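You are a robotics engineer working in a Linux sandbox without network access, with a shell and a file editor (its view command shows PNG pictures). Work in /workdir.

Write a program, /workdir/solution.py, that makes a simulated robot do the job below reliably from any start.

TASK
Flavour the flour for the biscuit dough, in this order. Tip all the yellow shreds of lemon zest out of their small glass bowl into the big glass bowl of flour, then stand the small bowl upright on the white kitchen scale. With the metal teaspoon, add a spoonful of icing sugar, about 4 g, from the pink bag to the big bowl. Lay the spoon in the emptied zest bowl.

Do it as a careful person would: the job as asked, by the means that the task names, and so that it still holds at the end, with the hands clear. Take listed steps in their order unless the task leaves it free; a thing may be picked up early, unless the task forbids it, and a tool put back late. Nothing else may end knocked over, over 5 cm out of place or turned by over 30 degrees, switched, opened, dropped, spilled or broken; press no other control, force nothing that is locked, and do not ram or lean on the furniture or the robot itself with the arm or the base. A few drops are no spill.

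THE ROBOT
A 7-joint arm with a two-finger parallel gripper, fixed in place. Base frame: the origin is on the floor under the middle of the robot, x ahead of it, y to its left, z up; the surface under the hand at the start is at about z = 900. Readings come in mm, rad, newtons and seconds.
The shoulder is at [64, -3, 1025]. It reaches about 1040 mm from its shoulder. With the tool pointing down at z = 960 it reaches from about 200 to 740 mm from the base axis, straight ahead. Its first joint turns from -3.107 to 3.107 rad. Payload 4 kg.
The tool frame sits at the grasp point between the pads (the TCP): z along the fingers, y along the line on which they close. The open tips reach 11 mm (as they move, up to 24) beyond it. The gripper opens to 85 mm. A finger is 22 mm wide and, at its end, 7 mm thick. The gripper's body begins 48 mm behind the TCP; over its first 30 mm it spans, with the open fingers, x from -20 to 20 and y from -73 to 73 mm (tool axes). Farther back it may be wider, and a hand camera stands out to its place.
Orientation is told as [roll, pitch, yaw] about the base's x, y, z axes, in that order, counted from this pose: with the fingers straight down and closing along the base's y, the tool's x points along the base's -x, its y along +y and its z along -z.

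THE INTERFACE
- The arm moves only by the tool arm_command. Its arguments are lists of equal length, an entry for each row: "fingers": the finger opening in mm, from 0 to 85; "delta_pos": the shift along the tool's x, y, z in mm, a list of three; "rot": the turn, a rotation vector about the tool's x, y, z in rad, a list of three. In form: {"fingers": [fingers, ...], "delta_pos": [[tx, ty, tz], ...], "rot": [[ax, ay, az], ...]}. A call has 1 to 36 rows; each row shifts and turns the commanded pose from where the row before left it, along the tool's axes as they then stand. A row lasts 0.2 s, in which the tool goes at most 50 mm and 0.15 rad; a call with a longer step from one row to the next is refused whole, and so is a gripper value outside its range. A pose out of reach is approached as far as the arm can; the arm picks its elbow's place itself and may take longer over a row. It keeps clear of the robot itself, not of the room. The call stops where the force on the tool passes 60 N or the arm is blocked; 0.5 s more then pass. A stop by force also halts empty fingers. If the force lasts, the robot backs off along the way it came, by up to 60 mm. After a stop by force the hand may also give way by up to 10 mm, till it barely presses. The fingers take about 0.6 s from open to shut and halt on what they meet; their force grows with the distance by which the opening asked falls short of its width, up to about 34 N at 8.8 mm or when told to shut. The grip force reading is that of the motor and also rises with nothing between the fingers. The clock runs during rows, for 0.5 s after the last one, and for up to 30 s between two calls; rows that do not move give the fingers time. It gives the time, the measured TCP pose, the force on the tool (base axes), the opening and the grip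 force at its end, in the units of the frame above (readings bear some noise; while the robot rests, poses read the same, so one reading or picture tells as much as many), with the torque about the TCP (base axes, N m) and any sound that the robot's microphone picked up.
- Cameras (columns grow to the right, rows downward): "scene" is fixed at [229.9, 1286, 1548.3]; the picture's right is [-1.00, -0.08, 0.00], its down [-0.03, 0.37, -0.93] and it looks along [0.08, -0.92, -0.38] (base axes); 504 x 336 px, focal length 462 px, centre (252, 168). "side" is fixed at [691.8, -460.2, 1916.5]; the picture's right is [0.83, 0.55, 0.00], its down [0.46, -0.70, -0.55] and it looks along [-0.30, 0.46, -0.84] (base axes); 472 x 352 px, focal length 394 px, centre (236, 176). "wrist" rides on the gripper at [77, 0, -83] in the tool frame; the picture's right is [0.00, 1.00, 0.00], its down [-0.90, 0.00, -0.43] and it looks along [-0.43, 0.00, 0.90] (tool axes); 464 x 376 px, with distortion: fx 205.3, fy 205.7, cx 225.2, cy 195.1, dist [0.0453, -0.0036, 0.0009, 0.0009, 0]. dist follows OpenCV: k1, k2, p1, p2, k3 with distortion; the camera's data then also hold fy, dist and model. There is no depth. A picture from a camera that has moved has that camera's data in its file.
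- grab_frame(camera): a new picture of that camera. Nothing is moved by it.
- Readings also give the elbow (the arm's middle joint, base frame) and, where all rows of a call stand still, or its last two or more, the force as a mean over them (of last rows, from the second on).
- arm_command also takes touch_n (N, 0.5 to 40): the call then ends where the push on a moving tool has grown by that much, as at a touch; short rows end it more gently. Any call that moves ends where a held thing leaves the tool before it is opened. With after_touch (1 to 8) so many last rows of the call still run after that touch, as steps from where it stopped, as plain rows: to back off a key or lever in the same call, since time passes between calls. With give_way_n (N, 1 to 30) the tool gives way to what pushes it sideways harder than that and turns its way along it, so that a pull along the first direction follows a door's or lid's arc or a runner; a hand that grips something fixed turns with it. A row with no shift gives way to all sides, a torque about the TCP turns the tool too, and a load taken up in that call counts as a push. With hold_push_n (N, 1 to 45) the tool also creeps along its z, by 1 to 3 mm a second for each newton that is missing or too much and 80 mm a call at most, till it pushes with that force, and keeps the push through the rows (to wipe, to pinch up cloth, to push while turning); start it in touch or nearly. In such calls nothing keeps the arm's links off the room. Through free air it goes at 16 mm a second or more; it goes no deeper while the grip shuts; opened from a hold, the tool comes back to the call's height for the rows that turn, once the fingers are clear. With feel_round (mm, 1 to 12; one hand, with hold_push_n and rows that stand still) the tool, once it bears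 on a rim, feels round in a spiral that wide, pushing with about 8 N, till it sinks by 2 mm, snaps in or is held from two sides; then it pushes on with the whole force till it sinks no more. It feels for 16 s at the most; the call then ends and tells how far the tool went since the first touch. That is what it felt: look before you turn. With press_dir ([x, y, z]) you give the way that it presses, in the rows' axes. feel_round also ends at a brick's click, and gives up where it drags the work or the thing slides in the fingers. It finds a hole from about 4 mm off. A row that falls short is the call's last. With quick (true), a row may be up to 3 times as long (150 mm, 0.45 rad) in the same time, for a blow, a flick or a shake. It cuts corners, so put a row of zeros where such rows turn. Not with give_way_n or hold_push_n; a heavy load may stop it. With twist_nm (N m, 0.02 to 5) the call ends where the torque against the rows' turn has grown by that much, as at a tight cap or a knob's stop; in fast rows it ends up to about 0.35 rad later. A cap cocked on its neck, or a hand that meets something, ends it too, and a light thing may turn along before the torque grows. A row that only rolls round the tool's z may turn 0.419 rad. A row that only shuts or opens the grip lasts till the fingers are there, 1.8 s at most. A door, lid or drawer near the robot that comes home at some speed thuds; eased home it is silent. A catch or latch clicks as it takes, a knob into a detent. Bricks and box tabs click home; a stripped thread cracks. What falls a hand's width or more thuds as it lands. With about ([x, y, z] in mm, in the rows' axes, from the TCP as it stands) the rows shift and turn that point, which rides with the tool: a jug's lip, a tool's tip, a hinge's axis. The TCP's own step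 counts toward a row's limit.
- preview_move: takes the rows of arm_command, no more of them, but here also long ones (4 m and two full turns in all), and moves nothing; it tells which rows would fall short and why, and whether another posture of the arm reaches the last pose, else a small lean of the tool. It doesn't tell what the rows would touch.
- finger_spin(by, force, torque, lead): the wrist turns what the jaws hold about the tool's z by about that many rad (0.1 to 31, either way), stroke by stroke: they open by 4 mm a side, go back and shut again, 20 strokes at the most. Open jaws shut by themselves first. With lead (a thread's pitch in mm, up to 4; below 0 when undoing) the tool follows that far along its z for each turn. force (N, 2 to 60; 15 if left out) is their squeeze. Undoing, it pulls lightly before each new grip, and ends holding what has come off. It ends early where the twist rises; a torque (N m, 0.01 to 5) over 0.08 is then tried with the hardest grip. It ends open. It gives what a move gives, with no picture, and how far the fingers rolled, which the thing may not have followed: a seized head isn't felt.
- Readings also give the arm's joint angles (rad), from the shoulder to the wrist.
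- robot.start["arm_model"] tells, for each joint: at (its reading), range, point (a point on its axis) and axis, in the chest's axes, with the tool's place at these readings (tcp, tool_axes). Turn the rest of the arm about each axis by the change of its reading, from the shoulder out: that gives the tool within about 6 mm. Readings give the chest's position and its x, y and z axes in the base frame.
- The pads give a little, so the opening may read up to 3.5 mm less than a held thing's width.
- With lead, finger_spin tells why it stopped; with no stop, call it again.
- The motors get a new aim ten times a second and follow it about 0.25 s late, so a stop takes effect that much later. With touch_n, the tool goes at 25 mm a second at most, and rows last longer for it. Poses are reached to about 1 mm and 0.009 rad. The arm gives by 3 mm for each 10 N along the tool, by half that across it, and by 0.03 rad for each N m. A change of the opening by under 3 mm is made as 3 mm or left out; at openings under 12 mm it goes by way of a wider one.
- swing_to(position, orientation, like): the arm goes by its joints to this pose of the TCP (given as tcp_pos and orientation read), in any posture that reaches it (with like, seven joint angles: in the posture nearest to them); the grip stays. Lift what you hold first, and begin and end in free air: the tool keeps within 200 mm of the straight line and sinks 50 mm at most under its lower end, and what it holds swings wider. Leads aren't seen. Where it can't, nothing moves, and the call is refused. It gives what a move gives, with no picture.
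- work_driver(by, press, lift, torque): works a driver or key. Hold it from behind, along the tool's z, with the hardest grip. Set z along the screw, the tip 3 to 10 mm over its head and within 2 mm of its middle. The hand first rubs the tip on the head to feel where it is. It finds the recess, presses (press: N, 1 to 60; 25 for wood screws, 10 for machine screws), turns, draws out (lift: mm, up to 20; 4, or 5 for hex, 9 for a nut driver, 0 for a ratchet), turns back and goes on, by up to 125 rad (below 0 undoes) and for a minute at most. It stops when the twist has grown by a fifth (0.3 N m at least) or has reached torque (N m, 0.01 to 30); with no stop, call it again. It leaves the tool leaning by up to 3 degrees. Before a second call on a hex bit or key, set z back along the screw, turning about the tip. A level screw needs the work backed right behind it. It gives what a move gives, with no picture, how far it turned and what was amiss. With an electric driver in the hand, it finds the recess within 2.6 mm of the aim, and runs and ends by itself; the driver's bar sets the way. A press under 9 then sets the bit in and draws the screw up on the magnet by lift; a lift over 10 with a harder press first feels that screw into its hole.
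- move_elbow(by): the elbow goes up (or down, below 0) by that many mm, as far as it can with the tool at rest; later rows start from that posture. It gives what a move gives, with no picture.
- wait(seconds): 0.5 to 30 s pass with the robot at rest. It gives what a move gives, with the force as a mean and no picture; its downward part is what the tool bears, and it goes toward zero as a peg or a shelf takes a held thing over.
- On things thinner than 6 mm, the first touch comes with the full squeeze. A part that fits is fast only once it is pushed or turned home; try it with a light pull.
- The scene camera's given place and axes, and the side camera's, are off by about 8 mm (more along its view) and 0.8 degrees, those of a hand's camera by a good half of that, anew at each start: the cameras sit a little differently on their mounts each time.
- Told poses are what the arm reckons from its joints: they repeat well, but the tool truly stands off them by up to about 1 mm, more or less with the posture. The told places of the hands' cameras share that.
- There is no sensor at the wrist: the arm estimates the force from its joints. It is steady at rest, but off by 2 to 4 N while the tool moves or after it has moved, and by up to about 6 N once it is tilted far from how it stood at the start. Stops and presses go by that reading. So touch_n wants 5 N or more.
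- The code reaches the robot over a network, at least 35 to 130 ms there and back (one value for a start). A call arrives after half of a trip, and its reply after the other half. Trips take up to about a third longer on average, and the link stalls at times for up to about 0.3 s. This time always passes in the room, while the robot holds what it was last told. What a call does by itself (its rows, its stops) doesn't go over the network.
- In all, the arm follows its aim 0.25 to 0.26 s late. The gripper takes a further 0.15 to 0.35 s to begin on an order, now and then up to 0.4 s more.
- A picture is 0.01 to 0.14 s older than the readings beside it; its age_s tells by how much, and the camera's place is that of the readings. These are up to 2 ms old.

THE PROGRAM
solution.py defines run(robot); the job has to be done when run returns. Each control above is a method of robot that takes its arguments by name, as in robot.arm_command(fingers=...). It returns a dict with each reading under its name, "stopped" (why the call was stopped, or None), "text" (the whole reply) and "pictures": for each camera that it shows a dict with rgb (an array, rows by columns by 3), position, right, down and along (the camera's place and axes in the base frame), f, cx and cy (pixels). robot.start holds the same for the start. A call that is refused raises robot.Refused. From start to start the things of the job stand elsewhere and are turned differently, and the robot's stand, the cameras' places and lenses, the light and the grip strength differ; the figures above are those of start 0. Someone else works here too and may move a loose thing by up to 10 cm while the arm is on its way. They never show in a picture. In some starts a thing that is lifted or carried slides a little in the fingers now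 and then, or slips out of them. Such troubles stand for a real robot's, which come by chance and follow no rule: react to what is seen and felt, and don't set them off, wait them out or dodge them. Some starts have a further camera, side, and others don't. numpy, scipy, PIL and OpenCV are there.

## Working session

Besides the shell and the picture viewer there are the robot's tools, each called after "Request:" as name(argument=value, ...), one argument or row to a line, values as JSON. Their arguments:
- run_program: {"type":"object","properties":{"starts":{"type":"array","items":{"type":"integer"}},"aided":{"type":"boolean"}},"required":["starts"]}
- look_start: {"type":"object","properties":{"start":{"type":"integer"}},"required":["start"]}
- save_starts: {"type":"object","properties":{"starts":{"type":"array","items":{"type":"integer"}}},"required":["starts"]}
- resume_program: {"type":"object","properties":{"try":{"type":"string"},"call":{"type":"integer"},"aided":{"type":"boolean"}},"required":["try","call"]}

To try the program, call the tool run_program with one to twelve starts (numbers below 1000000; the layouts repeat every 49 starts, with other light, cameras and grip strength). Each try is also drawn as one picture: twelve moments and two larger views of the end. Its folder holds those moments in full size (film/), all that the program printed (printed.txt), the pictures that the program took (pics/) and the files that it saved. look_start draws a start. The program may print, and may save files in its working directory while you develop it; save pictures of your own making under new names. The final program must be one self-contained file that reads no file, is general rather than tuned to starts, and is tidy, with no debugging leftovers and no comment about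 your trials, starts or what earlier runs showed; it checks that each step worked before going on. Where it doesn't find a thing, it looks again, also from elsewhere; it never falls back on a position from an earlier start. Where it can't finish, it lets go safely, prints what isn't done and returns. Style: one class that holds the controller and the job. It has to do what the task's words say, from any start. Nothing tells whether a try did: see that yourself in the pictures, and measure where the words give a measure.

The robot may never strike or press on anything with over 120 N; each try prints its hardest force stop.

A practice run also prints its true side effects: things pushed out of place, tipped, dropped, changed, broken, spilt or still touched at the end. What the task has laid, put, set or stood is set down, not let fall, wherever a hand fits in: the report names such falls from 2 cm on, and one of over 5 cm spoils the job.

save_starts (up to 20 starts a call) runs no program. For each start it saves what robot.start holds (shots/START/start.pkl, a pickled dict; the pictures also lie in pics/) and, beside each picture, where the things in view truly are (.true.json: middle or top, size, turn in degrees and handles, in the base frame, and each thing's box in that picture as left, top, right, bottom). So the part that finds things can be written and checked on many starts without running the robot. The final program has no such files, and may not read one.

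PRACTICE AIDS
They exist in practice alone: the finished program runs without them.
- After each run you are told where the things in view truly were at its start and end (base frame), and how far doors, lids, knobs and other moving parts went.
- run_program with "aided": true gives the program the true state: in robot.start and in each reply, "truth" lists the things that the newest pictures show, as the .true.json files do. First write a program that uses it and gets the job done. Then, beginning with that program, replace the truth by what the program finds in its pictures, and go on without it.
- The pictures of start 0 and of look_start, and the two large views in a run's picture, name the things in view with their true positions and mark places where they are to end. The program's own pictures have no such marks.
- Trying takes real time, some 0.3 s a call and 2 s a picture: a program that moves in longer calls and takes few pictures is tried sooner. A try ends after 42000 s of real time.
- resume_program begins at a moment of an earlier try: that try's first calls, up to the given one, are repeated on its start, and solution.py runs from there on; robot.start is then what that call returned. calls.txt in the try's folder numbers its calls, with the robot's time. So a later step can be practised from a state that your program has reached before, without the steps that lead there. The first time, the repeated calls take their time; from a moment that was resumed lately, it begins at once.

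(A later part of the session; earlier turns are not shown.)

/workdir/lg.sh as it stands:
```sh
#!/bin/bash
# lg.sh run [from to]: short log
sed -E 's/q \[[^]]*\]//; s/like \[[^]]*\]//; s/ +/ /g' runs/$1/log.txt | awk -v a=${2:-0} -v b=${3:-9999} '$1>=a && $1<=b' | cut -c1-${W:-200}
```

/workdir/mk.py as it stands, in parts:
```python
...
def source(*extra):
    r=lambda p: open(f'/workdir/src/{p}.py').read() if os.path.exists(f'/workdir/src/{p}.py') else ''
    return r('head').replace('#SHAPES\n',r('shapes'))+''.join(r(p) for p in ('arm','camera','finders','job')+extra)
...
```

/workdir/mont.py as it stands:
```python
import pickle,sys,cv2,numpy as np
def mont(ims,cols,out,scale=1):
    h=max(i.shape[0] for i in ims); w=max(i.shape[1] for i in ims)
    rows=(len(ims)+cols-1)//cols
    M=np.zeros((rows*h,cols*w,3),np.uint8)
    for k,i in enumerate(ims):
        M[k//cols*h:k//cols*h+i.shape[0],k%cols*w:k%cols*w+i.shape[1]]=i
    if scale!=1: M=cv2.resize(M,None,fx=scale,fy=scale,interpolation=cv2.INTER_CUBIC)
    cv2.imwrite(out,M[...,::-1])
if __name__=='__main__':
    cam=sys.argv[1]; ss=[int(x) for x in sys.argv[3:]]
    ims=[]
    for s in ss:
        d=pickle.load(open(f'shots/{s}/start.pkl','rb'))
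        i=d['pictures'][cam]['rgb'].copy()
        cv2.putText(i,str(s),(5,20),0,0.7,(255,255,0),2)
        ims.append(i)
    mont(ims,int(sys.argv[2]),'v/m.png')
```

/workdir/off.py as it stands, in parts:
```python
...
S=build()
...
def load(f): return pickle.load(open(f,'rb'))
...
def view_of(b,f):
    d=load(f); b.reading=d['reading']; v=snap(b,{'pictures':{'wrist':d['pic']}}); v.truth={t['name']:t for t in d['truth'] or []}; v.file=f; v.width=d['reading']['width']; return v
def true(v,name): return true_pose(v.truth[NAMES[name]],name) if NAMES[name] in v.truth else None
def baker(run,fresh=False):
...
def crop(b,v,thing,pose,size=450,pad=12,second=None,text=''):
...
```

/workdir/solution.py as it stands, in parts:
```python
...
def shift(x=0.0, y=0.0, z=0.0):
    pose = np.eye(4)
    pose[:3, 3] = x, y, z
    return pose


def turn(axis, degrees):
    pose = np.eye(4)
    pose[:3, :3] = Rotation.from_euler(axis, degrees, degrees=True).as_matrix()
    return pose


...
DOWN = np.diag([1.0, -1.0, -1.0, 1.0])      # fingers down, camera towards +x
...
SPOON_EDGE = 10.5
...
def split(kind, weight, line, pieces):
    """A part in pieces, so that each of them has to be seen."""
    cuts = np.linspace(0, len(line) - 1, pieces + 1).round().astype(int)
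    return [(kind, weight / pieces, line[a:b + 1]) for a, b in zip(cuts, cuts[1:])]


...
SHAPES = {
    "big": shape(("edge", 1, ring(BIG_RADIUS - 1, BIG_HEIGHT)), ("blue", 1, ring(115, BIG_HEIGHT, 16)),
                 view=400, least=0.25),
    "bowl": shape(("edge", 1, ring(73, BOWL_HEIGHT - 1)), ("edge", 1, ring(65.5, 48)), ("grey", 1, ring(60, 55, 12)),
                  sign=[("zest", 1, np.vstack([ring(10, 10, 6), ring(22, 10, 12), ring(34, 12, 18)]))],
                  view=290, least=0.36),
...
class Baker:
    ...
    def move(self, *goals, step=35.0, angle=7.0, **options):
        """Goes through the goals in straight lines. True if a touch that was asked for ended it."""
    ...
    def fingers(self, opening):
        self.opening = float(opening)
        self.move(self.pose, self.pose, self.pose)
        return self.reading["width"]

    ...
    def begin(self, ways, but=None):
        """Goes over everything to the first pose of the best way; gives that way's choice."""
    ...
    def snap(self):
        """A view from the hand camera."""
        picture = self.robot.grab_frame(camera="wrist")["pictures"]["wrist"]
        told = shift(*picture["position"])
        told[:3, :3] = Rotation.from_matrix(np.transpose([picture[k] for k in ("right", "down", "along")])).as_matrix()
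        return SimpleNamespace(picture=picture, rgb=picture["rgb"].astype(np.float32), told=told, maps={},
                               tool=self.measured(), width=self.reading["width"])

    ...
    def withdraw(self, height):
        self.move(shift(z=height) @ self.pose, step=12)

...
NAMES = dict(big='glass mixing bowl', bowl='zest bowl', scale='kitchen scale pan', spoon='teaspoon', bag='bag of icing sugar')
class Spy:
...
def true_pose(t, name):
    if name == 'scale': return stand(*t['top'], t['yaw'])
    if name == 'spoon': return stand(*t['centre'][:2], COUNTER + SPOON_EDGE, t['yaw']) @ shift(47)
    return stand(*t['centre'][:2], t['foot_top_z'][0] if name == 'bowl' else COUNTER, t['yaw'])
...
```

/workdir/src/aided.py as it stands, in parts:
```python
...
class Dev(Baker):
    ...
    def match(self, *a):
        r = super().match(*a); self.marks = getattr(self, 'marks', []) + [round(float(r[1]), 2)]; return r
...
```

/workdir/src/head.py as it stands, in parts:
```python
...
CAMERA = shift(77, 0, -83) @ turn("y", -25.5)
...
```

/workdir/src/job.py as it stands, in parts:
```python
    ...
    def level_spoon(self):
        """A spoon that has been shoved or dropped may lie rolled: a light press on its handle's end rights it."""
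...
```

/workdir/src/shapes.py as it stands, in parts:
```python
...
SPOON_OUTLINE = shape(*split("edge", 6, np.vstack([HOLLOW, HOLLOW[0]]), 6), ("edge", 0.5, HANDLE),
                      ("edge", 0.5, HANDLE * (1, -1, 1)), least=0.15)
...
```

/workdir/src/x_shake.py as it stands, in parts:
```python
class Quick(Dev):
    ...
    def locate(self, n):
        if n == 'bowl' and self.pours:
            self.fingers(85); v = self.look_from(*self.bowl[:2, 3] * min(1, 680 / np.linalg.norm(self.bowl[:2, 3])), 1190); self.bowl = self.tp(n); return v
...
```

```bash
cd /workdir && W=170 ./lg.sh 028_start12 | grep -E "^[0-9]+ [A-Z]" | head -90
```

```text
9 SURVEY [0.42, 0.07, 0.14, 0.7, 0.34, 0.27, 0.61, 0.42, 0.21, 0.19, 0.62, 0.62, 0.22, 0.25, 0.25, 0.27, 0.48, 0.62, 0.59, 0.47, 0.51] cpu 10.1 ('big', 'err [-1.3 -0.3] h
12 FIND big [0.74, 0.74] moved 3 err [1.2 0.8] h 0 tilt 0
16 FIND scale [0.59, 0.59] moved 3 err [ 0.4 -0.4] h -0 tilt None
21 FIND bowl [0.65, 0.65] moved 2 err [-0.5 1.3] h 0 tilt 0
27 FIND bowl [0.45, 0.45] moved 6 err [ 4.1 -2.7] h 0 tilt 0
34 FIND big [0.37, 0.37] moved 5 err [ 4.6 -2.7] h 0 tilt 0
40 FIND scale [0.42, 0.42] moved 2 err [ 0.7 -2. ] h -0 tilt None
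49 FIND bowl [0.49, 0.75] moved 21 err [0.5 0.7] h 0 tilt 0
49 ZEST True
53 FIND big [0.76, 0.76] moved 6 err [-0.1 0.9] h 0 tilt 0
57 FIND bowl [0.75, 0.75] moved 1 err [-0.1 0.7] h 0 tilt 0
62 FIND bowl [0.52, 0.52] moved 5 err [ 0. -4.] h 0 tilt 0
69 FIND big [0.37, 0.37] moved 6 err [ 5. -2.8] h 0 tilt 0
75 FIND scale [0.51, 0.51] moved 0 err [ 0.7 -2.3] h -0 tilt None
84 FIND bowl [0.35, 0.68] moved 36 err [0.2 0.4] h 0 tilt 0
84 ZEST False
89 FIND bowl [0.7, 0.7] moved 0 err [0.1 0.6] h 0 tilt 0
95 FIND bowl [0.49, 0.49] moved 6 err [ 2.1 -4.9] h 0 tilt 0
102 FIND scale [0.41, 0.41] moved 0 err [ 0.7 -2.6] h -1 tilt None
112 FIND bowl [0.74, 0.74] moved 4 err [0.2 0.6] h 0 tilt 0
112 ZEST False
116 FIND big [0.74, 0.74] moved 6 err [0.8 0.9] h 0 tilt 0
119 FIND bag [0.57, 0.57] moved 2 err [ 1.5 -2.2] h 1 tilt 0
124 FIND spoon [0.68, 0.68] moved 2 err [ 3.1 -0.4] h -0 tilt 0
129 FIND spoon [0.57, 0.57] moved 3 err [ 0.5 -1. ] h -1 tilt 0
133 FIND spoon [0.5, 0.5] moved 1 err [ 0.5 -1.6] h -1 tilt 0
136 GAUGE [0.24] [ 1. -0.5 0.2] turn 1 [-1. 0.2 -0.4] tilt err 1
140 FIND big [0.74, 0.74] moved 1 err [-0.1 1.2] h 0 tilt 0
143 FIND bag [0.55, 0.55] moved 1 err [ 0.9 -1.1] h 1 tilt 0
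154 SURVEY [0.42, 0.65, 0.61, 0.51, 0.54] cpu 4.0 ('big', 'err [-0.1 1.2] h 0 tilt 0') ('bowl', 'err [0.2 0.6] h 0 tilt 0') ('scale', 'err [ 0.7 -2.6] h -1 tilt None') ('
158 FIND spoon [0.65, 0.65] moved 3 err [ 0.7 -0.5] h -0 tilt 176
170 FIND spoon [0.63, 0.63] moved 0 err [0.7 0.4] h -1 tilt 176
175 FIND spoon [0.52, 0.52] moved 11 err [ 16. -28.3] h 0 tilt 176
180 FIND big [0.75, 0.75] moved 1 err [-0.5 0.5] h 0 tilt 0
183 FIND bag [0.55, 0.55] moved 0 err [ 0.8 -1.1] h 0 tilt 0
188 FIND spoon [0.2, 0.51] moved 60 err [ 1.7 -1.2] h -4 tilt 176
192 FIND spoon [0.53, 0.53] moved 3 err [0.5 1.1] h -1 tilt 176
204 FIND spoon [0.64, 0.64] moved 0 err [0.7 1. ] h -0 tilt 176
209 FIND spoon [0.55, 0.55] moved 6 err [-5.8 0.7] h 0 tilt 176
213 FIND spoon [0.45, 0.45] moved 3 err [-4.3 -1.8] h -1 tilt 176
216 GAUGE [0.26] [ 5.1 -0. -9. ] turn 6 [-0.2 0.6 5.3] tilt err -170
228 FIND big [0.71, 0.71] moved 1 err [0.6 0.7] h 0 tilt 0
231 FIND bag [0.56, 0.56] moved 1 err [ 0.7 -2.1] h 1 tilt 0
236 FIND spoon [0.61, 0.61] moved 3 err [-0.7 1.2] h -1 tilt 176
248 FIND spoon [0.62, 0.62] moved 1 err [-0.2 0. ] h -1 tilt 176
253 FIND spoon [0.55, 0.55] moved 4 err [-3. -2.9] h -2 tilt 176
257 FIND spoon [0.43, 0.43] moved 2 err [-5.4 -2.8] h -2 tilt 176
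260 GAUGE [0.18] [ 3.3 -0.6 -11.6] turn 8 [-1.6 0.8 5.9] tilt err -169
271 FIND big [0.72, 0.72] moved 2 err [-1.1 -0.1] h 0 tilt 0
274 FIND bag [0.57, 0.56] moved 1 err [ 0.6 -1.5] h 0 tilt 0
278 FIND spoon [0.61, 0.61] moved 5 err [-0.6 0.3] h -1 tilt 176
290 FIND spoon [0.62, 0.62] moved 0 err [-0.3 0.1] h -1 tilt 176
295 FIND spoon [0.54, 0.54] moved 5 err [-4. -2.5] h -2 tilt 176
299 FIND spoon [0.47, 0.47] moved 2 err [-5.5 -1.5] h -2 tilt 176
302 GAUGE [0.21] [ 5.8 -0.9 -11.9] turn 8 [-2.8 0.3 5.6] tilt err -169
313 FIND big [0.77, 0.77] moved 0 err [-0.8 0.4] h 0 tilt 0
316 FIND bag [0.56, 0.56] moved 0 err [ 0.7 -1.3] h 1 tilt 0
320 FIND spoon [0.63, 0.63] moved 7 err [-0.5 0.1] h -1 tilt 176
332 FIND spoon [0.62, 0.62] moved 2 err [-1. -0.] h -1 tilt 176
337 FIND spoon [0.56, 0.56] moved 2 err [-3. 0.4] h -0 tilt 176
341 FIND spoon [0.44, 0.44] moved 4 err [-4.6 -3.2] h -2 tilt 176
344 GAUGE [0.17] [ 5.5 -0.9 -14.2] turn 10 [-2.8 0.6 6.2] tilt err -166
355 FIND big [0.75, 0.75] moved 1 err [-0.1 0.7] h 0 tilt 0
358 FIND bag [0.57, 0.57] moved 1 err [ 1.1 -2.1] h 1 tilt 0
362 FIND spoon [0.53, 0.53] moved 5 err [ 0.8 -0.2] h -1 tilt 176
374 FIND spoon [0.63, 0.63] moved 1 err [0.1 0.5] h -1 tilt 176
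379 FIND spoon [0.54, 0.54] moved 4 err [-1.4 -3.6] h -2 tilt 176
383 FIND spoon [0.44, 0.44] moved 2 err [ 0.2 -3.5] h -2 tilt 176
386 GAUGE [0.2] [ 2.3 -0.7 -10.4] turn 7 [-0.7 0.7 5.8] tilt err -170
398 FIND big [0.72, 0.72] moved 2 err [-1.4 -0.4] h 0 tilt 0
401 FIND bag [0.57, 0.57] moved 1 err [ 0. -1.1] h 0 tilt 0
405 FIND spoon [0.61, 0.61] moved 3 err [-0.1 1.4] h -1 tilt 176
417 FIND spoon [0.6, 0.6] moved 2 err [-1.4 0.5] h -1 tilt 176
422 FIND spoon [0.54, 0.54] moved 2 err [-3.1 1.1] h 0 tilt 176
426 FIND spoon [0.47, 0.46] moved 5 err [-6.7 -1.8] h -1 tilt 176
429 GAUGE [0.17] [ 3.8 -1.5 -11.6] turn 8 [-1.4 0.1 6.2] tilt err -168
441 FIND big [0.73, 0.73] moved 2 err [0.3 0.6] h 0 tilt 0
444 FIND bag [0.57, 0.57] moved 1 err [ 0.8 -1.4] h 1 tilt 0
448 FIND spoon [0.62, 0.62] moved 5 err [ 0.1 -0.1] h -1 tilt 176
460 FIND spoon [0.56, 0.56] moved 1 err [ 0.6 -0.3] h 2 tilt 176
465 FIND spoon [0.53, 0.53] moved 5 err [-3.6 -3.1] h -2 tilt 176
469 FIND spoon [0.46, 0.46] moved 3 err [-5.2 -0.7] h -1 tilt 176
472 GAUGE [0.21] [ 5.1 -0.3 -11.2] turn 8 [-2.1 -0.2 4.8] tilt err -168
483 FIND big [0.73, 0.73] moved 2 err [-1.1 0. ] h 0 tilt 0
486 FIND bag [0.56, 0.56] moved 1 err [ 0.3 -1.1] h 1 tilt 0
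490 FIND spoon [0.61, 0.61] moved 5 err [-0.6 2.4] h -1 tilt 176
502 FIND spoon [0.62, 0.62] moved 2 err [0.6 1.3] h -0 tilt 176
507 FIND spoon [0.55, 0.55] moved 5 err [-2.3 -2.4] h -2 tilt 176
511 FIND spoon [0.46, 0.46] moved 2 err [-1. -3.7] h -3 tilt 176
514 GAUGE [0.2] [ 3.4 -0.1 -10.6] turn 7 [-1.4 0.2 6.1] tilt err -170
```

```bash
cd /workdir && cat src/exp_base.py src/x_shake.py; W=170 ./lg.sh 028_start12 134 160; ls runs/028_start12/*.pkl | sed -n '14,32p'; python - <<'E'
import pickle,glob
d=pickle.load(open(glob.glob('runs/028_start12/158_*.pkl')[0],'rb'))
print([t for t in d['truth'] if t['name']=='teaspoon'])
d=pickle.load(open(glob.glob('runs/028_start12/124_*.pkl')[0],'rb'))
print([t for t in d['truth'] if t['name']=='teaspoon'])
E
```

```text
class Exp(Aided):
    def __init__(self, robot, start):
        st = pickle.load(open(f'/workdir/shots/{start}/start.pkl', 'rb')) if False else MODEL[start]
        robot.start = dict(robot.start, arm_model=st['arm_model']); robot.start['chest position'] = st['chest position']
        robot.last = robot.start
        super().__init__(robot)
        self.opening = float(round(robot.start['width']))
    def tell(self, what=''):
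        self.snap(); t = self.robot.truth['teaspoon']
        print(what, t['centre'], 'yaw', t['yaw'], 'tilt', t['tilt'], t['foot_top_z'], 'w', self.reading['width'], 'tcp', np.round(self.reading['tcp_pos'], 1), self.reading['contact_force'])
class Quick(Dev):
    def tp(self, n): return true_pose(self.robot.truth[NAMES[n]], n)
    def survey(self):
        v = self.look_from(470, 0, 1330, [0]); self.calibrate([v]); self.mounting = np.eye(4)
        for n in SHAPES:
            if NAMES[n] in self.robot.truth: setattr(self, n, self.tp(n))
    def seek(self, *n):
        if self.big is None: self.survey()
    def locate(self, n):
        if n == 'bowl' and self.pours:
            self.fingers(85); v = self.look_from(*self.bowl[:2, 3] * min(1, 680 / np.linalg.norm(self.bowl[:2, 3])), 1190); self.bowl = self.tp(n); return v
    def recheck(self, n, v): return 0
    def zest_left(self, view):
        inside = (self.cover(view, np.vstack([ring(70, 60), ring(35, 0)]), self.bowl) & self.clear(view) & self.cover(view, SHAPES["scale"].parts[0][2], self.scale))
        _, red, blue = self.colours(view, 0.8)[inside].T
        print('YELLOW', (red - blue > np.median(red - blue) + 0.13).sum(), 'off', apart(self.bowl, self.scale)[0].round()); return False
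    def add_sugar(self): pass
    def lay_spoon(self): pass
    def shake(self, pouring):
        top = self.pour_pose(pouring, 136); f = stand(0, 0, 0, pouring)[:3, :3]
        def at(a, z): return shift(*f @ (a, 0, z)) @ top
        self.move(*SHAKE(at, lambda t: self.pour_pose(pouring, t)), top, step=150, angle=25, quick=True)
def run(robot):
    Quick(Spy(robot)).work()
134 arm_c t258 [399. 359. 926.] F [-0.9, 0.4, 1.2] w 8.1 add_sugar/take_spoon/fingers/move
135 arm_c t259 [398. 359. 962.] F [0.0, 0.6, -0.8] w 8.1 add_sugar/take_spoon/move
136 GAUGE [0.24] [ 1. -0.5 0.2] turn 1 [-1. 0.2 -0.4] tilt err 1
137 arm_c t262 [ 398. 359. 1160.] F [-0.2, -0.6, 0.0] w 0.0 stopped in row 8: the held thing left the tool; the commande add_sugar/scoop/begin/rise/move
138 arm_c t264 [ 398. 358. 1160.] F [0.3, 0.0, 0.3] w 85.2 add_sugar/locate/fingers/move
139 swing t267 [ 499. -171. 1192.] F [0.9, -1.1, 0.9] w 85.2 add_sugar/locate/look_from/begin/swing
140 FIND big [0.74, 0.74] moved 1 err [-0.1 1.2] h 0 tilt 0
141 arm_c t268 [ 499. -170. 1192.] F [1.1, -1.2, 0.9] w 85.2 add_sugar/locate/fingers/move
142 swing t271 [ 434. -405. 1142.] F [0.0, -0.9, 1.2] w 85.2 add_sugar/locate/look_from/begin/swing
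143 FIND bag [0.55, 0.55] moved 1 err [ 0.9 -1.1] h 1 tilt 0
144 arm_c t273 [ 435. -405. 1142.] F [-0.1, -1.0, 1.0] w 85.2 add_sugar/take_spoon/locate/fingers/move
145 arm_c t274 [ 435. -405. 1142.] F [-0.1, -0.9, 1.0] w 85.2 take_spoon/locate/seek/survey/survey/fingers/move
146 swing t277 [ 516. -14. 1222.] F [0.9, -0.6, 0.0] w 85.2 locate/seek/survey/survey/look_from/begin/swing
147 swing t280 [ 429. 371. 1222.] F [0.6, -0.2, 0.5] w 85.2 locate/seek/survey/survey/look_from/begin/swing
149 swing t281 [ 444. 119. 1222.] F [-0.1, -1.2, 0.2] w 85.2 locate/seek/survey/survey/look_from/begin/swing
151 swing t287 [ 442. -64. 1222.] F [-0.3, 0.5, 0.1] w 85.2 locate/seek/survey/survey/look_from/begin/swing
153 swing t289 [ 437. -284. 1222.] F [0.0, 0.3, -0.1] w 85.2 locate/seek/survey/survey/look_from/begin/swing
154 SURVEY [0.42, 0.65, 0.61, 0.51, 0.54] cpu 4.0 ('big', 'err [-0.1 1.2] h 0 tilt 0') ('bowl', 'err [0.2 0.6] h 0 tilt 0') ('scale', 'err [ 0.7 -2.6] h -1 tilt None') ('
155 swing t296 [ 468. 50. 1221.] F [1.1, -1.3, 1.1] w 85.2 add_sugar/take_spoon/locate/look_from/begin/swing
156 swing t298 [ 362. 373. 1120.] F [0.1, -1.5, 0.8] w 85.2 add_sugar/take_spoon/locate/look_from/begin/swing
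157 arm_c t299 [ 362. 372. 1062.] F [0.3, -0.5, 0.1] w 85.2 add_sugar/take_spoon/locate/look_from/begin/move
158 FIND spoon [0.65, 0.65] moved 3 err [ 0.7 -0.5] h -0 tilt 176
159 arm_c t302 [ 362. 373. 1062.] F [-0.2, -1.3, 0.3] w 0.0 add_sugar/take_spoon/level_spoon/fingers/move
160 arm_c t303 [ 362. 372. 1120.] F [-0.3, -0.5, 0.3] w 0.0 add_sugar/take_spoon/level_spoon/begin/rise/move
runs/028_start12/062_tip_zest.take_bowl.pkl
runs/028_start12/069__run_module_as_main.tip_zest.pkl
runs/028_start12/075__run_module_as_main.stand_bowl.pkl
runs/028_start12/084_stand_bowl.locate.look_from.pkl
runs/028_start12/089_stand_bowl.take_bowl.locate.look_from.pkl
runs/028_start12/095_stand_bowl.take_bowl.pkl
runs/028_start12/102__run_module_as_main.stand_bowl.pkl
runs/028_start12/112_stand_bowl.locate.look_from.pkl
runs/028_start12/116_add_sugar.locate.look_from.pkl
runs/028_start12/119_add_sugar.locate.look_from.pkl
runs/028_start12/124_add_sugar.take_spoon.locate.look_from.pkl
runs/028_start12/129_add_sugar.take_spoon.pkl
runs/028_start12/133_add_sugar.take_spoon.pkl
runs/028_start12/136_add_sugar.take_spoon.pkl
runs/028_start12/140_add_sugar.locate.look_from.pkl
runs/028_start12/143_add_sugar.locate.look_from.pkl
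runs/028_start12/148_take_spoon.locate.seek.survey.survey.look_from.pkl
runs/028_start12/150_take_spoon.locate.seek.survey.survey.look_from.pkl
runs/028_start12/152_take_spoon.locate.seek.survey.survey.look_from.pkl
[{'name': 'teaspoon', 'centre': [390.0, 313.0, 908.0], 'size': [140.0, 29.0, 14.0], 'yaw': 84.0, 'tilt': 176, 'foot_top_z': [897.0, 919.0], 'handles': [[388.0, 294.0, 909.0]]}]
[{'name': 'teaspoon', 'centre': [401.0, 391.0, 907.0], 'size': [140.0, 29.0, 14.0], 'yaw': 86.0, 'tilt': 0, 'foot_top_z': [900.0, 914.0], 'handles': [[400.0, 372.0, 907.0]]}]
```

```bash
cd /workdir && cat > mkres.py <<'E'
"""mkres.py RUN CALL EXPERIMENT [python statements]: a build that resumes RUN at CALL"""
import sys,pickle,glob,os,numpy as np,mk
run,call,exp=sys.argv[1],int(sys.argv[2]),sys.argv[3]; extra=sys.argv[4] if len(sys.argv)>4 else ''
n=int(run.split('start')[1]); st=pickle.load(open(f'shots/{n if n<60 else n%49}/start.pkl','rb'))
mo,wh=pickle.load(open(f'runs/{run}/cal.pkl','rb'))
truth={}; first=None
for f in sorted(glob.glob(f'runs/{run}/[0-9]*.pkl')):
    if int(os.path.basename(f)[:3])<=call:
        for t in pickle.load(open(f,'rb'))['truth'] or []:
            truth[t['name']]=t
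            if t['name']=='zest bowl' and first is None: first=t['centre'][:2]
keep=('glass mixing bowl','zest bowl','kitchen scale pan','teaspoon','bag of icing sugar')
truth={k:v for k,v in truth.items() if k in keep}
tl=lambda x: np.array(x).tolist()
s=mk.source('aided')+f'''
MODEL={ {k:tl(v) for k,v in st['arm_model'].items()}!r}
CHEST={tl(st['chest position'])!r}
TRUTH={truth!r}
class Res(Dev):
    def __init__(self, robot):
        robot.start = robot.last = dict(robot.start, arm_model=MODEL); robot.start['chest position'] = CHEST
        if 'tcp_pos' not in robot.start:
            robot.start = robot.last = dict(robot.start, **robot.wait(seconds=0.5))
        super().__init__(robot)
        self.opening = float(round(robot.start['width'])); self.mounting = np.array({tl(mo)!r}); self.white = np.array({tl(wh)!r})
        robot.truth = dict(TRUTH, **robot.truth)
        for n in SHAPES: setattr(self, n, self.tp(n))
        self.spare_place = {first!r}; self.pours = self.surveys = 1; self.done = {{"tip the zest into the flour", "stand its bowl on the scale"}}
    def tp(self, n): return true_pose(self.robot.truth[NAMES[n]], n)
    def tell(self, what=''):
        v = self.snap(); t = self.robot.truth['teaspoon']
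        print(self.robot.n, what, t['centre'], 'yaw', t['yaw'], 'tilt', t['tilt'], 'w', self.reading['width'], 'tcp', np.round(self.reading['tcp_pos'], 1), self.reading['contact_force']); return v
{extra}
'''+open(f'src/{exp}.py').read()+'''
def run(robot):
    experiment(Res(Spy(robot)))
'''
open('solution.py','w').write(s)
E
cat > src/x_flip.py <<'E'
def experiment(self):
    self.tell('at first')
    def pose(roll, z, out=0):
        return self.spoon @ shift(-95, out, z - SPOON_EDGE) @ turn("x", roll) @ turn("z", yaw) @ DOWN @ shift(z=-21)
    self.fingers(20)
    ways = []
    for yaw, side in product((0, 180), (1, -1)):
        ways.append((0, [shift(z=z) @ pose(side * r, 0) for z, r in ((60, ROLL), (25, ROLL), (30, -40))], (yaw, side)))
    yaw, side = self.begin(ways)
    self.tell('hover')
    self.move(pose(side * ROLL, 25))
    self.move(pose(side * ROLL, Z), step=2, touch_n=5)
    self.tell('down')
    self.fingers(0)
    self.tell('shut')
    self.move(pose(side * ROLL, 25), step=5)
    self.tell('up')
    self.move(pose(-side * 40, 25), angle=5)
    self.tell('rolled')
    self.move(pose(-side * 40, 10), step=2, touch_n=5)
    self.tell('lowered')
    self.fingers(24)
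    self.tell('open')
    self.withdraw(40)
    self.tell('away')
E
python mkres.py 028_start12 157 x_flip "ROLL=35; Z=9"
```

```text
(no output)
```

Request:
resume_program(
  try="028_start12",
  call=157,
  aided=true,
)

```text
start 12: the program ran to its end; ended at 324 s after 21 calls; force stops 0; side effects: none; picture: runs/029_start12/film.png
truly, at the start (base frame, mm): zest bowl middle [440.0, 80.0, 933.0], turned -90.0 degrees; glass mixing bowl middle [530.0, -180.0, 959.0], turned -90.0 degrees; kitchen scale pan top [703.0, 56.0, 918.0], turned -87.0 degrees; teaspoon middle [401.0, 391.0, 907.0], turned 86.0 degrees; bag of icing sugar middle [470.0, -410.0, 969.0], turned -90.0 degrees; kitchen scale tare button middle [602.0, -4.0, 919.0], slid to -0.0 (shut 0.0, open 2.0)
truly, at the end (base frame, mm): zest bowl middle [703.0, 58.0, 951.0], turned -114.0 degrees; glass mixing bowl middle [530.0, -180.0, 959.0], turned -90.0 degrees; kitchen scale pan top [703.0, 56.0, 918.0], turned -87.0 degrees; teaspoon middle [396.0, 311.0, 907.0], turned 77.0 degrees; bag of icing sugar middle [470.0, -410.0, 969.0], turned -90.0 degrees; biscuit dough middle [650.0, 400.0, 912.0]; pastry brush middle [700.0, 260.0, 906.0], turned -2.0 degrees; kitchen scale middle [685.0, 55.0, 909.0], turned -87.0 degrees
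truly, parts that move: kitchen scale tare button slides from 0 (shut) to 2 (open) mm: -0 at the start, -0 to -0 on the way, -0 at the end; top baking unit drawer slides from 0 (shut) to 475 (open) mm: 0 at the start, 0 to 0 on the way, 0 at the end; right baking cupboard door turns from 0 (shut) to 108 (open) degrees: 0 at the start, 0 to 0 on the way, 0 at the end
1 at first [390.0, 313.0, 908.0] yaw 84.0 tilt 176 w 85.2 tcp [ 362.3  372.3 1062.1] [0.3, -0.5, 0.1]
6 hover [390.0, 313.0, 908.0] yaw 84.0 tilt 176 w 20.4 tcp [373.5 266.4 976.7] [-0.5, -1.2, 1.4]
9 down [390.0, 313.0, 908.0] yaw 84.0 tilt 176 w 20.4 tcp [373.  266.4 928.5] [-0.4, -1.8, 2.5]
11 shut [390.0, 313.0, 912.0] yaw 78.0 tilt 122 w 3.2 tcp [373.  266.4 928.4] [-0.7, -1.9, 1.6]
13 up [389.0, 313.0, 925.0] yaw 78.0 tilt 122 w 3.2 tcp [372.8 266.7 941.5] [-0.1, -0.8, -0.5]
15 rolled [391.0, 313.0, 926.0] yaw 81.0 tilt 47 w 3.2 tcp [398.7 264.3 941.5] [0.7, 2.0, -0.8]
17 lowered [391.0, 313.0, 914.0] yaw 81.0 tilt 47 w 3.2 tcp [398.9 263.6 927.7] [0.4, 1.8, 3.5]
19 open [396.0, 311.0, 907.0] yaw 77.0 tilt 18 w 24.1 tcp [398.1 263.9 926.6] [-0.9, 1.7, 2.3]
21 away [396.0, 311.0, 907.0] yaw 77.0 tilt 18 w 24.1 tcp [399.  263.8 966.4] [0.4, 1.9, -0.8]
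```

```bash
cd /workdir && grep -H -B1 "left the tool" runs/*/log.txt | sed -E 's/q \[[^]]*\]//; s/F \[[^]]*\]//; s/ +/ /g; s/the held thing left the tool[^ ]* [a-z ]* /LEFT /; s#runs/##; s#/log.txt##' | grep -v '^--' | cut -c1-170
```

```text
020_start26-64 arm_c t137 [390. 398. 961.] w 8.3 add_sugar/take_spoon/move
020_start26:66 arm_c t139 [ 390. 398. 1106.] w 0.0 stopped in row 6: LEFT add_sugar/scoop/begin/rise/move
020_start28-136 arm_c t246 [ 321. 142. 1201.] w 8.0 lay_spoon/lay_spoon/begin/rise/move
020_start28:137 swing t248 [ 516. 186. 1222.] w 0.0 like [ 0.09 0.51 -0. 0.79 -0.27 1.45 -2.18] LEFT lay_spoon/lay_spoon/begin/swing
021_start34-107 arm_c t212 [ 653. 178. 1199.] w 2.4 extra/lcd/look_from/begin/rise/move
021_start34:108 swing t215 [ 524. 224. 1211.] w 0.0 like [ 0.74 0.08 0.11 1.41 0.28 1.23 -0.72] LEFT extra/lcd/look_from/begin/swing
021_start37-25 arm_c t57 [ 349. 335. 1201.] w 8.5 extra/scoop/begin/rise/move
021_start37:26 swing t59 [ 412. 212. 1197.] w 0.0 like [-0.26 -0.1 -0.08 1.5 -0.15 1.49 1.79] LEFT extra/scoop/begin/swing
021_start38-38 arm_c t78 [409. 488. 961.] w 7.9 take_spoon/move
021_start38:40 arm_c t79 [ 409. 487. 1047.] w 0.0 stopped in row 4: LEFT extra/scoop/begin/rise/move
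021_start38-63 arm_c t115 [429. 494. 924.] w 7.9 take_spoon/fingers/move
021_start38:64 arm_c t117 [429. 494. 959.] w 0.0 stopped in row 5: LEFT take_spoon/move
021_start39-41 swing t79 [ 511. -33. 1201.] w 8.0 extra/scoop/begin/swing
021_start39:42 swing t86 [ 334. -435. 1200.] w 0.0 LEFT extra/scoop/begin/swing
027_start18-264 arm_c t524 [437. 375. 926.] w 8.0 take_spoon/fingers/move
027_start18:265 arm_c t525 [436. 375. 962.] w 0.0 stopped in row 5: LEFT _run_module_as_main/take_spoon/move
027_start18-424 arm_c t852 [429. 288. 926.] w 8.0 take_spoon/fingers/move
027_start18:425 arm_c t854 [429. 288. 960.] w 0.0 stopped in row 5: LEFT _run_module_as_main/take_spoon/move
027_start21-251 GAUGE [0.4] [-0.7 0.8 0.7] turn 0 [-1.4 -0. -1. ] tilt err 0
027_start21:252 arm_c t516 [ 445. 456. 1061.] w 0.0 stopped in row 4: LEFT extra/scoop/begin/rise/move
027_start21-348 GAUGE [0.2] [1.3 0.2 3.9] turn 2 [-1.4 -0.1 -2.7] tilt err 2
027_start21:349 arm_c t707 [ 443. 455. 1193.] w 0.0 stopped in row 9: LEFT extra/scoop/begin/rise/move
027_start21-494 arm_c t999 [454. 451. 927.] w 7.9 take_spoon/fingers/move
027_start21:495 arm_c t1001 [453. 451. 962.] w 0.0 stopped in row 5: LEFT _run_module_as_main/take_spoon/move
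027_start21-538 arm_c t1083 [453. 446. 927.] w 7.9 take_spoon/fingers/move
027_start21:539 arm_c t1084 [453. 446. 962.] w 0.0 stopped in row 5: LEFT _run_module_as_main/take_spoon/move
028_start12-136 GAUGE [0.24] [ 1. -0.5 0.2] turn 1 [-1. 0.2 -0.4] tilt err 1
028_start12:137 arm_c t262 [ 398. 359. 1160.] w 0.0 stopped in row 8: LEFT add_sugar/scoop/begin/rise/move
028_start20-74 GAUGE [0.37] [-0.3 -0.4 0.6] turn 1 [-0.7 -1.8 -1.7] tilt err 1
028_start20:75 arm_c t151 [ 490. 532. 1134.] w 0.0 stopped in row 7: LEFT add_sugar/set_spoon_down/begin/rise/move
028_start26-105 arm_c t212 [ 319. 389. 1200.] w 8.3 add_sugar/scoop/begin/rise/move
028_start26:106 swing t216 [ 399. 303. 1200.] w 0.0 like [ 0.05 0.2 -0.13 1.15 0.14 1.7 0.04] LEFT add_sugar/scoop/begin/swing
```

```bash
cd /workdir && for r in 027_start14 027_start17 027_start18 027_start21 028_start26 024_start12; do echo $r; grep -h GAUGE runs/$r/log.txt | sed -E 's/ +/ /g' | cut -c1-80 | head -24 | paste - - ; done
```

```text
027_start14
30 GAUGE [0.42] [-0.1 -0.3 -0.3] turn 0 [-1.2 1.3 -0.6] tilt err -1	36 GAUGE [0.44] [-0.6 -0.6 -0.1] turn 0 [-0.4 1.4 -1.3] tilt err -0
56 GAUGE [0.4] [-10. -0.7 0.9] turn 1 [-0.7 1.6 -1.4] tilt err 1	65 GAUGE [0.39] [-12.9 0.4 -1.2] turn 1 [-0.7 1.6 0.2] tilt err -1
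84 GAUGE [0.43] [-15.1 -0. -3.1] turn 1 [-1. 0.5 -0.3] tilt err -1	93 GAUGE [0.4] [-18.4 -0.7 -2.7] turn 3 [-0.5 0.6 -1.6] tilt err 1
112 GAUGE [0.41] [-23.6 -0.2 -5.4] turn 4 [-1.1 1. -0.6] tilt err -1	152 GAUGE [0.51] [ 1. -1. 0.7] turn 1 [-0.5 1.3 -2.7] tilt err -2
157 GAUGE [0.41] [-1.4 -0.1 -0.1] turn 0 [-0.2 1.2 -0.7] tilt err -1	176 GAUGE [0.41] [-13. 0.3 -3.9] turn 4 [-1.1 0.6 -2.4] tilt err 1
195 GAUGE [0.38] [-18.7 0.7 -8.8] turn 8 [-1.2 0.8 -0.9] tilt err 0	214 GAUGE [0.19] [ -1.6 -4.3 -20.5] turn 15 [-41.7 2.3 -2.7] tilt err -10
259 GAUGE [0.4] [ 4. -1.7 -10. ] turn 7 [-5.8 0.5 2.4] tilt err 2	264 GAUGE [0.4] [-0.5 -0.1 0.7] turn 1 [-0.5 1. -2.3] tilt err 1
283 GAUGE [0.42] [-14.4 -0. -3.5] turn 1 [-1.3 0.7 0.6] tilt err -1	
027_start17
30 GAUGE [0.38] [-0.5 0.2 -0. ] turn 1 [-1.4 -0.3 -0.1] tilt err -1	35 GAUGE [0.37] [-1.5 -0.4 0.5] turn 1 [-0.2 -0.7 -1.1] tilt err -0
54 GAUGE [0.44] [-1.2 -0.2 0.2] turn 1 [-1.3 -0.3 1.2] tilt err -1	73 GAUGE [0.35] [-1.8 0.4 -1.4] turn 2 [-2.2 -0.2 -1.2] tilt err 3
119 GAUGE [0.3] [-0.7 -1. -8. ] turn 5 [-0.9 -0.4 4.1] tilt err 3	124 GAUGE [0.3] [-3.8 0.7 -0. ] turn 2 [-0.9 0.7 0.5] tilt err -2
133 GAUGE [0.4] [-10.1 0.5 0.2] turn 1 [-0.9 -0.5 -2.3] tilt err 0	152 GAUGE [0.4] [-20.3 0.1 -1.8] turn 2 [ 0.7 -0.9 -1.6] tilt err -1
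194 GAUGE [0.36] [-0.4 -0. 0.4] turn 1 [-0.7 -0.6 -0.2] tilt err -1	199 GAUGE [0.32] [-1.1 -0.1 1.5] turn 2 [-0.2 0.5 0.5] tilt err -2
218 GAUGE [0.35] [-8.1 0.1 0.4] turn 1 [-0.6 -0. -1.1] tilt err 0	237 GAUGE [0.34] [-17.2 -0.3 3.3] turn 3 [ 1.6 -0.6 -2.3] tilt err -5
256 GAUGE [0.34] [-13.3 -1.3 -12.2] turn 11 [-4.5 -0.3 1.9] tilt err 7	302 GAUGE [0.37] [0.1 0. 1.8] turn 1 [-0.7 -0.3 -2.3] tilt err 0
307 GAUGE [0.32] [0.2 0.3 0.7] turn 2 [-1.3 -1.1 0.5] tilt err -1	326 GAUGE [0.36] [-3.1 0.7 2.9] turn 3 [-0.7 -0.6 0.7] tilt err -2
027_start18
29 GAUGE [0.38] [-0.3 -0.5 -0.6] turn 1 [-0.4 0.1 1.7] tilt err 1	34 GAUGE [0.44] [-0.2 -0.5 -1.5] turn 1 [-1. 0.7 -0. ] tilt err 0
54 GAUGE [0.34] [ -6. -0.4 -10.7] turn 9 [-0.3 1.7 -1.9] tilt err 1	101 GAUGE [0.44] [-0. -0.9 -0.2] turn 1 [-0.2 0.9 1. ] tilt err 1
106 GAUGE [0.45] [-0.1 -0.6 -3.6] turn 2 [-1.3 1.2 -0.2] tilt err -1	153 GAUGE [0.3] [-1.9 -1.1 2.6] turn 4 [-1.7 1. 0.2] tilt err -0
158 GAUGE [0.37] [-1.9 0.4 -1.7] turn 2 [-3.8 0.3 -0. ] tilt err -0	167 GAUGE [0.42] [-7.7 -0.8 -5.2] turn 4 [-1.3 1.2 -0.6] tilt err -0
214 GAUGE [0.34] [-1. -1.6 3.1] turn 4 [-1.7 1.1 -0.2] tilt err -0	219 GAUGE [0.37] [ 0.7 -0.5 -5.6] turn 4 [-3.5 1.8 0.8] tilt err -1
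309 GAUGE [0.42] [ 0.4 -0.9 0. ] turn 0 [-1.3 1.4 0.2] tilt err -3	314 GAUGE [0.46] [ -2.7 0.1 -10.1] turn 8 [-1.1 1.5 -1.1] tilt err 2
323 GAUGE [0.35] [ -5.3 0.1 -20.2] turn 18 [-7.2 1.1 -0.9] tilt err 8	364 GAUGE [0.4] [ 0.9 -1.7 -0.5] turn 2 [-1.3 2.2 -0.8] tilt err 2
369 GAUGE [0.35] [ -4.2 0.1 -11. ] turn 9 [-0.9 0.7 -1.1] tilt err 0	378 GAUGE [0.34] [-11.6 -0.2 -13.8] turn 12 [-1. 0.2 -1.1] tilt err 1
470 GAUGE [0.4] [ 1. -1. 0.1] turn 1 [-1.5 -0.4 -0.2] tilt err -1	476 GAUGE [0.43] [ 0.2 0.3 -2.3] turn 2 [-0.6 0.6 0.2] tilt err -1
523 GAUGE [0.34] [ 2.1 -1.9 -3.4] turn 5 [-3.4 -0.3 -0.8] tilt err -9	528 GAUGE [0.38] [ 1.7 -3.9 -5.1] turn 3 [-2.9 1.7 3.1] tilt err -6
575 GAUGE [0.32] [ 4. 1.7 -9.3] turn 6 [-5.7 -0.3 4.5] tilt err 6	580 GAUGE [0.38] [ 0.4 -0.2 -1.3] turn 0 [-1.4 0.2 1.1] tilt err -0
600 GAUGE [0.39] [-3.7 0.2 -7.4] turn 4 [-0.7 -0.2 0.9] tilt err -1	647 GAUGE [0.29] [ 0.2 -1.3 0.2] turn 1 [-1.5 -0.1 0.7] tilt err -12
027_start21
29 GAUGE [0.39] [-0.6 1. -0.2] turn 1 [-1.8 0.5 -0.5] tilt err 0	65 GAUGE [0.31] [ 3.7 1.9 -9.6] turn 6 [-5.3 -0.3 3.3] tilt err 6
70 GAUGE [0.32] [ 2.1 -1.4 -6.8] turn 5 [-4. 0.4 2.3] tilt err 5	117 GAUGE [0.38] [0. 0.3 0.6] turn 1 [-1.1 -0.5 -1.8] tilt err 1
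122 GAUGE [0.37] [-4.1 0.6 0.8] turn 2 [-1.5 -0.1 0.2] tilt err -2	141 GAUGE [0.37] [-27.6 0.7 -9. ] turn 8 [-1. 0.6 -1. ] tilt err -1
199 GAUGE [0.32] [-0.7 0.7 0.7] turn 2 [-1. -0.4 0.7] tilt err -2	204 GAUGE [0.37] [-4.9 -0.7 -3.1] turn 2 [-1.2 -0. 2.5] tilt err 1
251 GAUGE [0.4] [-0.7 0.8 0.7] turn 0 [-1.4 -0. -1. ] tilt err 0	296 GAUGE [0.31] [ 3. 1.2 -9.2] turn 6 [-5.8 -0.3 3. ] tilt err 6
301 GAUGE [0.31] [-0.5 0.8 -4.5] turn 3 [-1. -0.3 0.5] tilt err 3	348 GAUGE [0.2] [1.3 0.2 3.9] turn 2 [-1.4 -0.1 -2.7] tilt err 2
392 GAUGE [0.3] [ 2.3 0.1 -4.3] turn 5 [-4.1 0. -0.5] tilt err 4	397 GAUGE [0.42] [-4.2 0.5 0.6] turn 1 [-2. 0.5 -0.9] tilt err 1
444 GAUGE [0.36] [-1.5 0.6 1.5] turn 0 [-1.9 -0.8 -2.7] tilt err -4	449 GAUGE [0.33] [ 5. -1.4 -11.8] turn 11 [-8.5 1.3 0.2] tilt err 10
584 GAUGE [0.39] [-0.2 0.5 -0.1] turn 1 [-1.3 -1.4 -0.6] tilt err 0	589 GAUGE [0.35] [-0. 0.8 0.3] turn 1 [-2.1 0.2 -0.3] tilt err -1
637 GAUGE [0.31] [ 2. -0.4 -11.8] turn 8 [-5.2 -0.1 4.2] tilt err 8	642 GAUGE [0.38] [ 2.7 0.2 -4.5] turn 2 [-5.8 -0.8 2.6] tilt err 2
689 GAUGE [0.29] [ 2.4 -0.4 -3.6] turn 2 [-1. -0.6 1.5] tilt err -13	694 GAUGE [0.36] [ 3.3 -0.6 -5.5] turn 3 [-1.1 -1.3 2.7] tilt err -10
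028_start26
104 GAUGE [0.4] [ 5.3 -0. -6.5] turn 7 [-5.1 0.2 0.5] tilt err 7	150 GAUGE [0.33] [ 4.5 0. -7.6] turn 7 [-6.1 0.7 1. ] tilt err 4
155 GAUGE [0.35] [-2.1 -0. -7.4] turn 6 [-1.1 0.3 -0.2] tilt err 1	164 GAUGE [0.39] [-16.2 0.2 -14.7] turn 11 [-0.4 -0.2 1.2] tilt err -1
179 GAUGE [0.49] [-19.4 0.6 -15.3] turn 11 [-0.8 -0.2 1.9] tilt err -1	
024_start12
147 GAUGE [0.22] [ 0.3 -0.7 0.5] turn 2 [-0.2 0.1 1.3] tilt err 1	152 GAUGE [0.49] [-3.2 -0.1 0.5] turn 1 [-0.5 -0.2 1.7] tilt err -0
162 GAUGE [0.49] [-3.4 -0.4 0.9] turn 2 [-0.5 0.6 1.4] tilt err -1	172 GAUGE [0.5] [-5.1 -0.5 1. ] turn 1 [-0.1 1. 0.3] tilt err -1
182 GAUGE [0.49] [-5. -0.2 0.9] turn 1 [-1. 1. 1.] tilt err -0	193 GAUGE [0.52] [-15.3 -0.4 -0.8] turn 0 [-0.3 0.8 0.6] tilt err -1
204 GAUGE [0.48] [-15. -0.3 -1.1] turn 1 [-0.5 0.6 0.7] tilt err -1	215 GAUGE [0.53] [-23.6 -0.3 -4.2] turn 3 [-0.7 0.1 0.5] tilt err -1
257 GAUGE [0.34] [ 0.2 -0.4 0. ] turn 2 [-1.2 0.4 2.1] tilt err -2	261 GAUGE [0.51] [-1.1 -0.7 -1.2] turn 0 [-1.5 0.4 1.3] tilt err -1
272 GAUGE [0.43] [-10. -0.3 -0.6] turn 1 [-0.9 -0.3 1. ] tilt err -2	283 GAUGE [0.45] [-9. -0.2 -1.1] turn 1 [-2. -0.1 -0.1] tilt err -0
294 GAUGE [0.39] [-9.8 -0.3 -0.3] turn 0 [-0.6 0. 0.2] tilt err -1	305 GAUGE [0.43] [-13.1 -0.1 -1.8] turn 1 [-0.2 -0.1 1.5] tilt err -2
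322 GAUGE [0.47] [-17.9 -0.3 -3. ] turn 3 [-1.5 0.1 -0.2] tilt err 1	
```

```bash
cd /workdir && cat > src/x_flip.py <<'E'
FACE_DOWN = shift(-47, 0, -2.5) @ turn("y", 4) @ turn("x", 180) @ shift(47, 0, 3.5)
def sides(self):
    top = self.locate('spoon')
    for yaws in ((90,), (-90,), (45,135), (-45,-135)):
        try: self.begin([(0, [self.spoon @ shift(-47) @ turn("z", yaw) @ turn("y", 45) @ shift(z=180) @ DOWN @ np.linalg.inv(CAMERA)], None) for yaw in yaws])
        except RuntimeError: print('no way', yaws); continue
        v = self.tell('side %s' % (yaws,))
        for views in ([v], [v, top]):
            print('   ', [round(float(self.match(views, SPOON_OUTLINE, self.spoon, (10, 10, 0, 6, 0, 0), 2000, a)[1]), 2) for a in (np.eye(4), FACE_DOWN)])
def experiment(self):
    sides(self)
    def pose(roll, z, out=0):
        return self.spoon @ shift(-95, out, z - SPOON_EDGE) @ turn("x", roll) @ turn("z", yaw) @ DOWN @ shift(z=-21)
    self.fingers(20)
    ways = []
    for yaw, side in product((0, 180), (1, -1)):
        ways.append((0, [shift(z=z) @ pose(side * r, 0) for z, r in ((60, ROLL), (25, ROLL), (30, -40))], (yaw, side)))
    yaw, side = self.begin(ways)
    self.move(pose(side * ROLL, 25))
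    self.move(pose(side * ROLL, Z), step=2, touch_n=5)
    self.fingers(0)
    self.tell('shut')
    self.move(pose(side * ROLL, 25), step=5)
    self.move(pose(-side * 40, 25), angle=5)
    self.move(pose(-side * 40, 10), step=2, touch_n=5)
    self.fingers(24)
    self.withdraw(40)
    sides(self)
    self.level_spoon()
    sides(self)
E
python mkres.py 028_start12 157 x_flip "ROLL=30; Z=9"
```

```text
(no output)
```

Request:
resume_program(
  try="028_start12",
  call=157,
  aided=true,
)

```text
start 12: the program ran to its end; ended at 471 s after 85 calls; force stops 0; side effects: none; picture: runs/030_start12/film.png
truly, at the start (base frame, mm): zest bowl middle [440.0, 80.0, 933.0], turned -90.0 degrees; glass mixing bowl middle [530.0, -180.0, 959.0], turned -90.0 degrees; kitchen scale pan top [703.0, 56.0, 918.0], turned -87.0 degrees; teaspoon middle [401.0, 391.0, 907.0], turned 86.0 degrees; bag of icing sugar middle [470.0, -410.0, 969.0], turned -90.0 degrees; kitchen scale tare button middle [602.0, -4.0, 919.0], slid to -0.0 (shut 0.0, open 2.0)
truly, at the end (base frame, mm): zest bowl middle [703.0, 58.0, 951.0], turned -114.0 degrees; glass mixing bowl middle [530.0, -180.0, 959.0], turned -90.0 degrees; kitchen scale pan top [703.0, 56.0, 918.0], turned -87.0 degrees; teaspoon middle [383.0, 312.0, 907.0], turned 90.0 degrees; bag of icing sugar middle [470.0, -410.0, 969.0], turned -90.0 degrees; biscuit dough middle [650.0, 400.0, 912.0]; pastry brush middle [700.0, 260.0, 906.0], turned -2.0 degrees; kitchen scale middle [685.0, 55.0, 909.0], turned -87.0 degrees; rolling pin middle [775.0, 535.0, 928.0], turned 0.0 degrees; unbaked ring biscuit middle [645.0, 690.0, 906.0], turned -67.0 degrees
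truly, parts that move: kitchen scale tare button slides from 0 (shut) to 2 (open) mm: -0 at the start, -0 to -0 on the way, -0 at the end; right baking cupboard door turns from 0 (shut) to 108 (open) degrees: 0 at the start, 0 to 0 on the way, 0 at the end
9 side (90,) [390.0, 313.0, 908.0] yaw 84.0 tilt 176 w 85.2 tcp [362.9 317.2 984.7] [0.8, -0.7, 0.6]
    [0.23, 0.24]
    [0.19, 0.28]
13 side (-90,) [390.0, 313.0, 908.0] yaw 84.0 tilt 176 w 85.2 tcp [417.3 311.3 985.8] [-0.7, -0.1, 0.1]
    [0.32, 0.33]
    [0.2, 0.3]
18 side (45, 135) [390.0, 313.0, 908.0] yaw 84.0 tilt 176 w 85.2 tcp [373.6 335.2 985. ] [0.7, 0.2, 0.3]
    [0.22, 0.23]
    [0.19, 0.27]
22 side (-45, -135) [390.0, 313.0, 908.0] yaw 84.0 tilt 176 w 85.2 tcp [411.6 330.9 985.9] [1.2, 0.9, 0.4]
    [0.31, 0.35]
    [0.2, 0.34]
30 shut [391.0, 313.0, 913.0] yaw 89.0 tilt 122 w 3.2 tcp [395.3 265.7 928.2] [0.3, 1.5, -0.1]
45 side (90,) [385.0, 312.0, 907.0] yaw 90.0 tilt 18 w 85.2 tcp [358.3 315.9 984.1] [-0.1, -0.9, 1.4]
    [0.3, 0.28]
    [0.27, 0.27]
49 side (-90,) [385.0, 312.0, 907.0] yaw 90.0 tilt 18 w 85.2 tcp [412.  313.3 985.8] [1.2, 1.7, -1.1]
    [0.32, 0.28]
    [0.31, 0.27]
53 side (45, 135) [385.0, 312.0, 907.0] yaw 90.0 tilt 18 w 85.2 tcp [366.4 334.4 985.2] [0.6, 0.6, 0.4]
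    [0.23, 0.23]
    [0.27, 0.23]
57 side (-45, -135) [385.0, 312.0, 907.0] yaw 90.0 tilt 18 w 85.2 tcp [405.  332.7 985.9] [0.4, 0.4, 0.6]
    [0.35, 0.35]
    [0.33, 0.27]
73 side (90,) [383.0, 312.0, 907.0] yaw 90.0 tilt 5 w 85.2 tcp [355.5 314.4 985.4] [0.6, -0.4, -0.2]
    [0.31, 0.29]
    [0.28, 0.22]
77 side (-90,) [383.0, 312.0, 907.0] yaw 90.0 tilt 5 w 85.2 tcp [409.7 313.8 984.9] [0.8, 0.0, -0.5]
    [0.33, 0.29]
    [0.28, 0.22]
81 side (45, 135) [383.0, 312.0, 907.0] yaw 90.0 tilt 5 w 85.2 tcp [364.1 333.5 984.6] [1.0, -0.1, -0.7]
    [0.29, 0.28]
    [0.27, 0.23]
85 side (-45, -135) [383.0, 312.0, 907.0] yaw 90.0 tilt 5 w 85.2 tcp [402.5 332.9 985.1] [-0.1, 1.1, -0.3]
    [0.25, 0.26]
    [0.23, 0.24]
```

```bash
cd /workdir && cp runs/028_start12/cal.pkl runs/030_start12/ && cat > t/fl.py <<'E'
import sys; sys.path.insert(0,'/workdir')
from off import *
b=baker('028_start12')
FACE_DOWN = S.shift(-47, 0, -2.5) @ S.turn("y", 4) @ S.turn("x", 180) @ S.shift(47, 0, 3.5)
ims=[]
for n in (9,13,22,45,49,57,73,77,85):
    v=view_of(b,glob.glob('runs/030_start12/%03d_*.pkl'%n)[0]); p=true(v,'spoon')
    ims.append(crop(b,v,S.SPOON_OUTLINE,p@FACE_DOWN if n<30 else p,size=500))
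    ims[-1]=ims[-1][120:380]
cv2.imwrite('v/fl.png',np.vstack([np.hstack(ims[k:k+3]) for k in (0,3,6)])[...,::-1])
E
python t/fl.py
```

```text
(no output)
```

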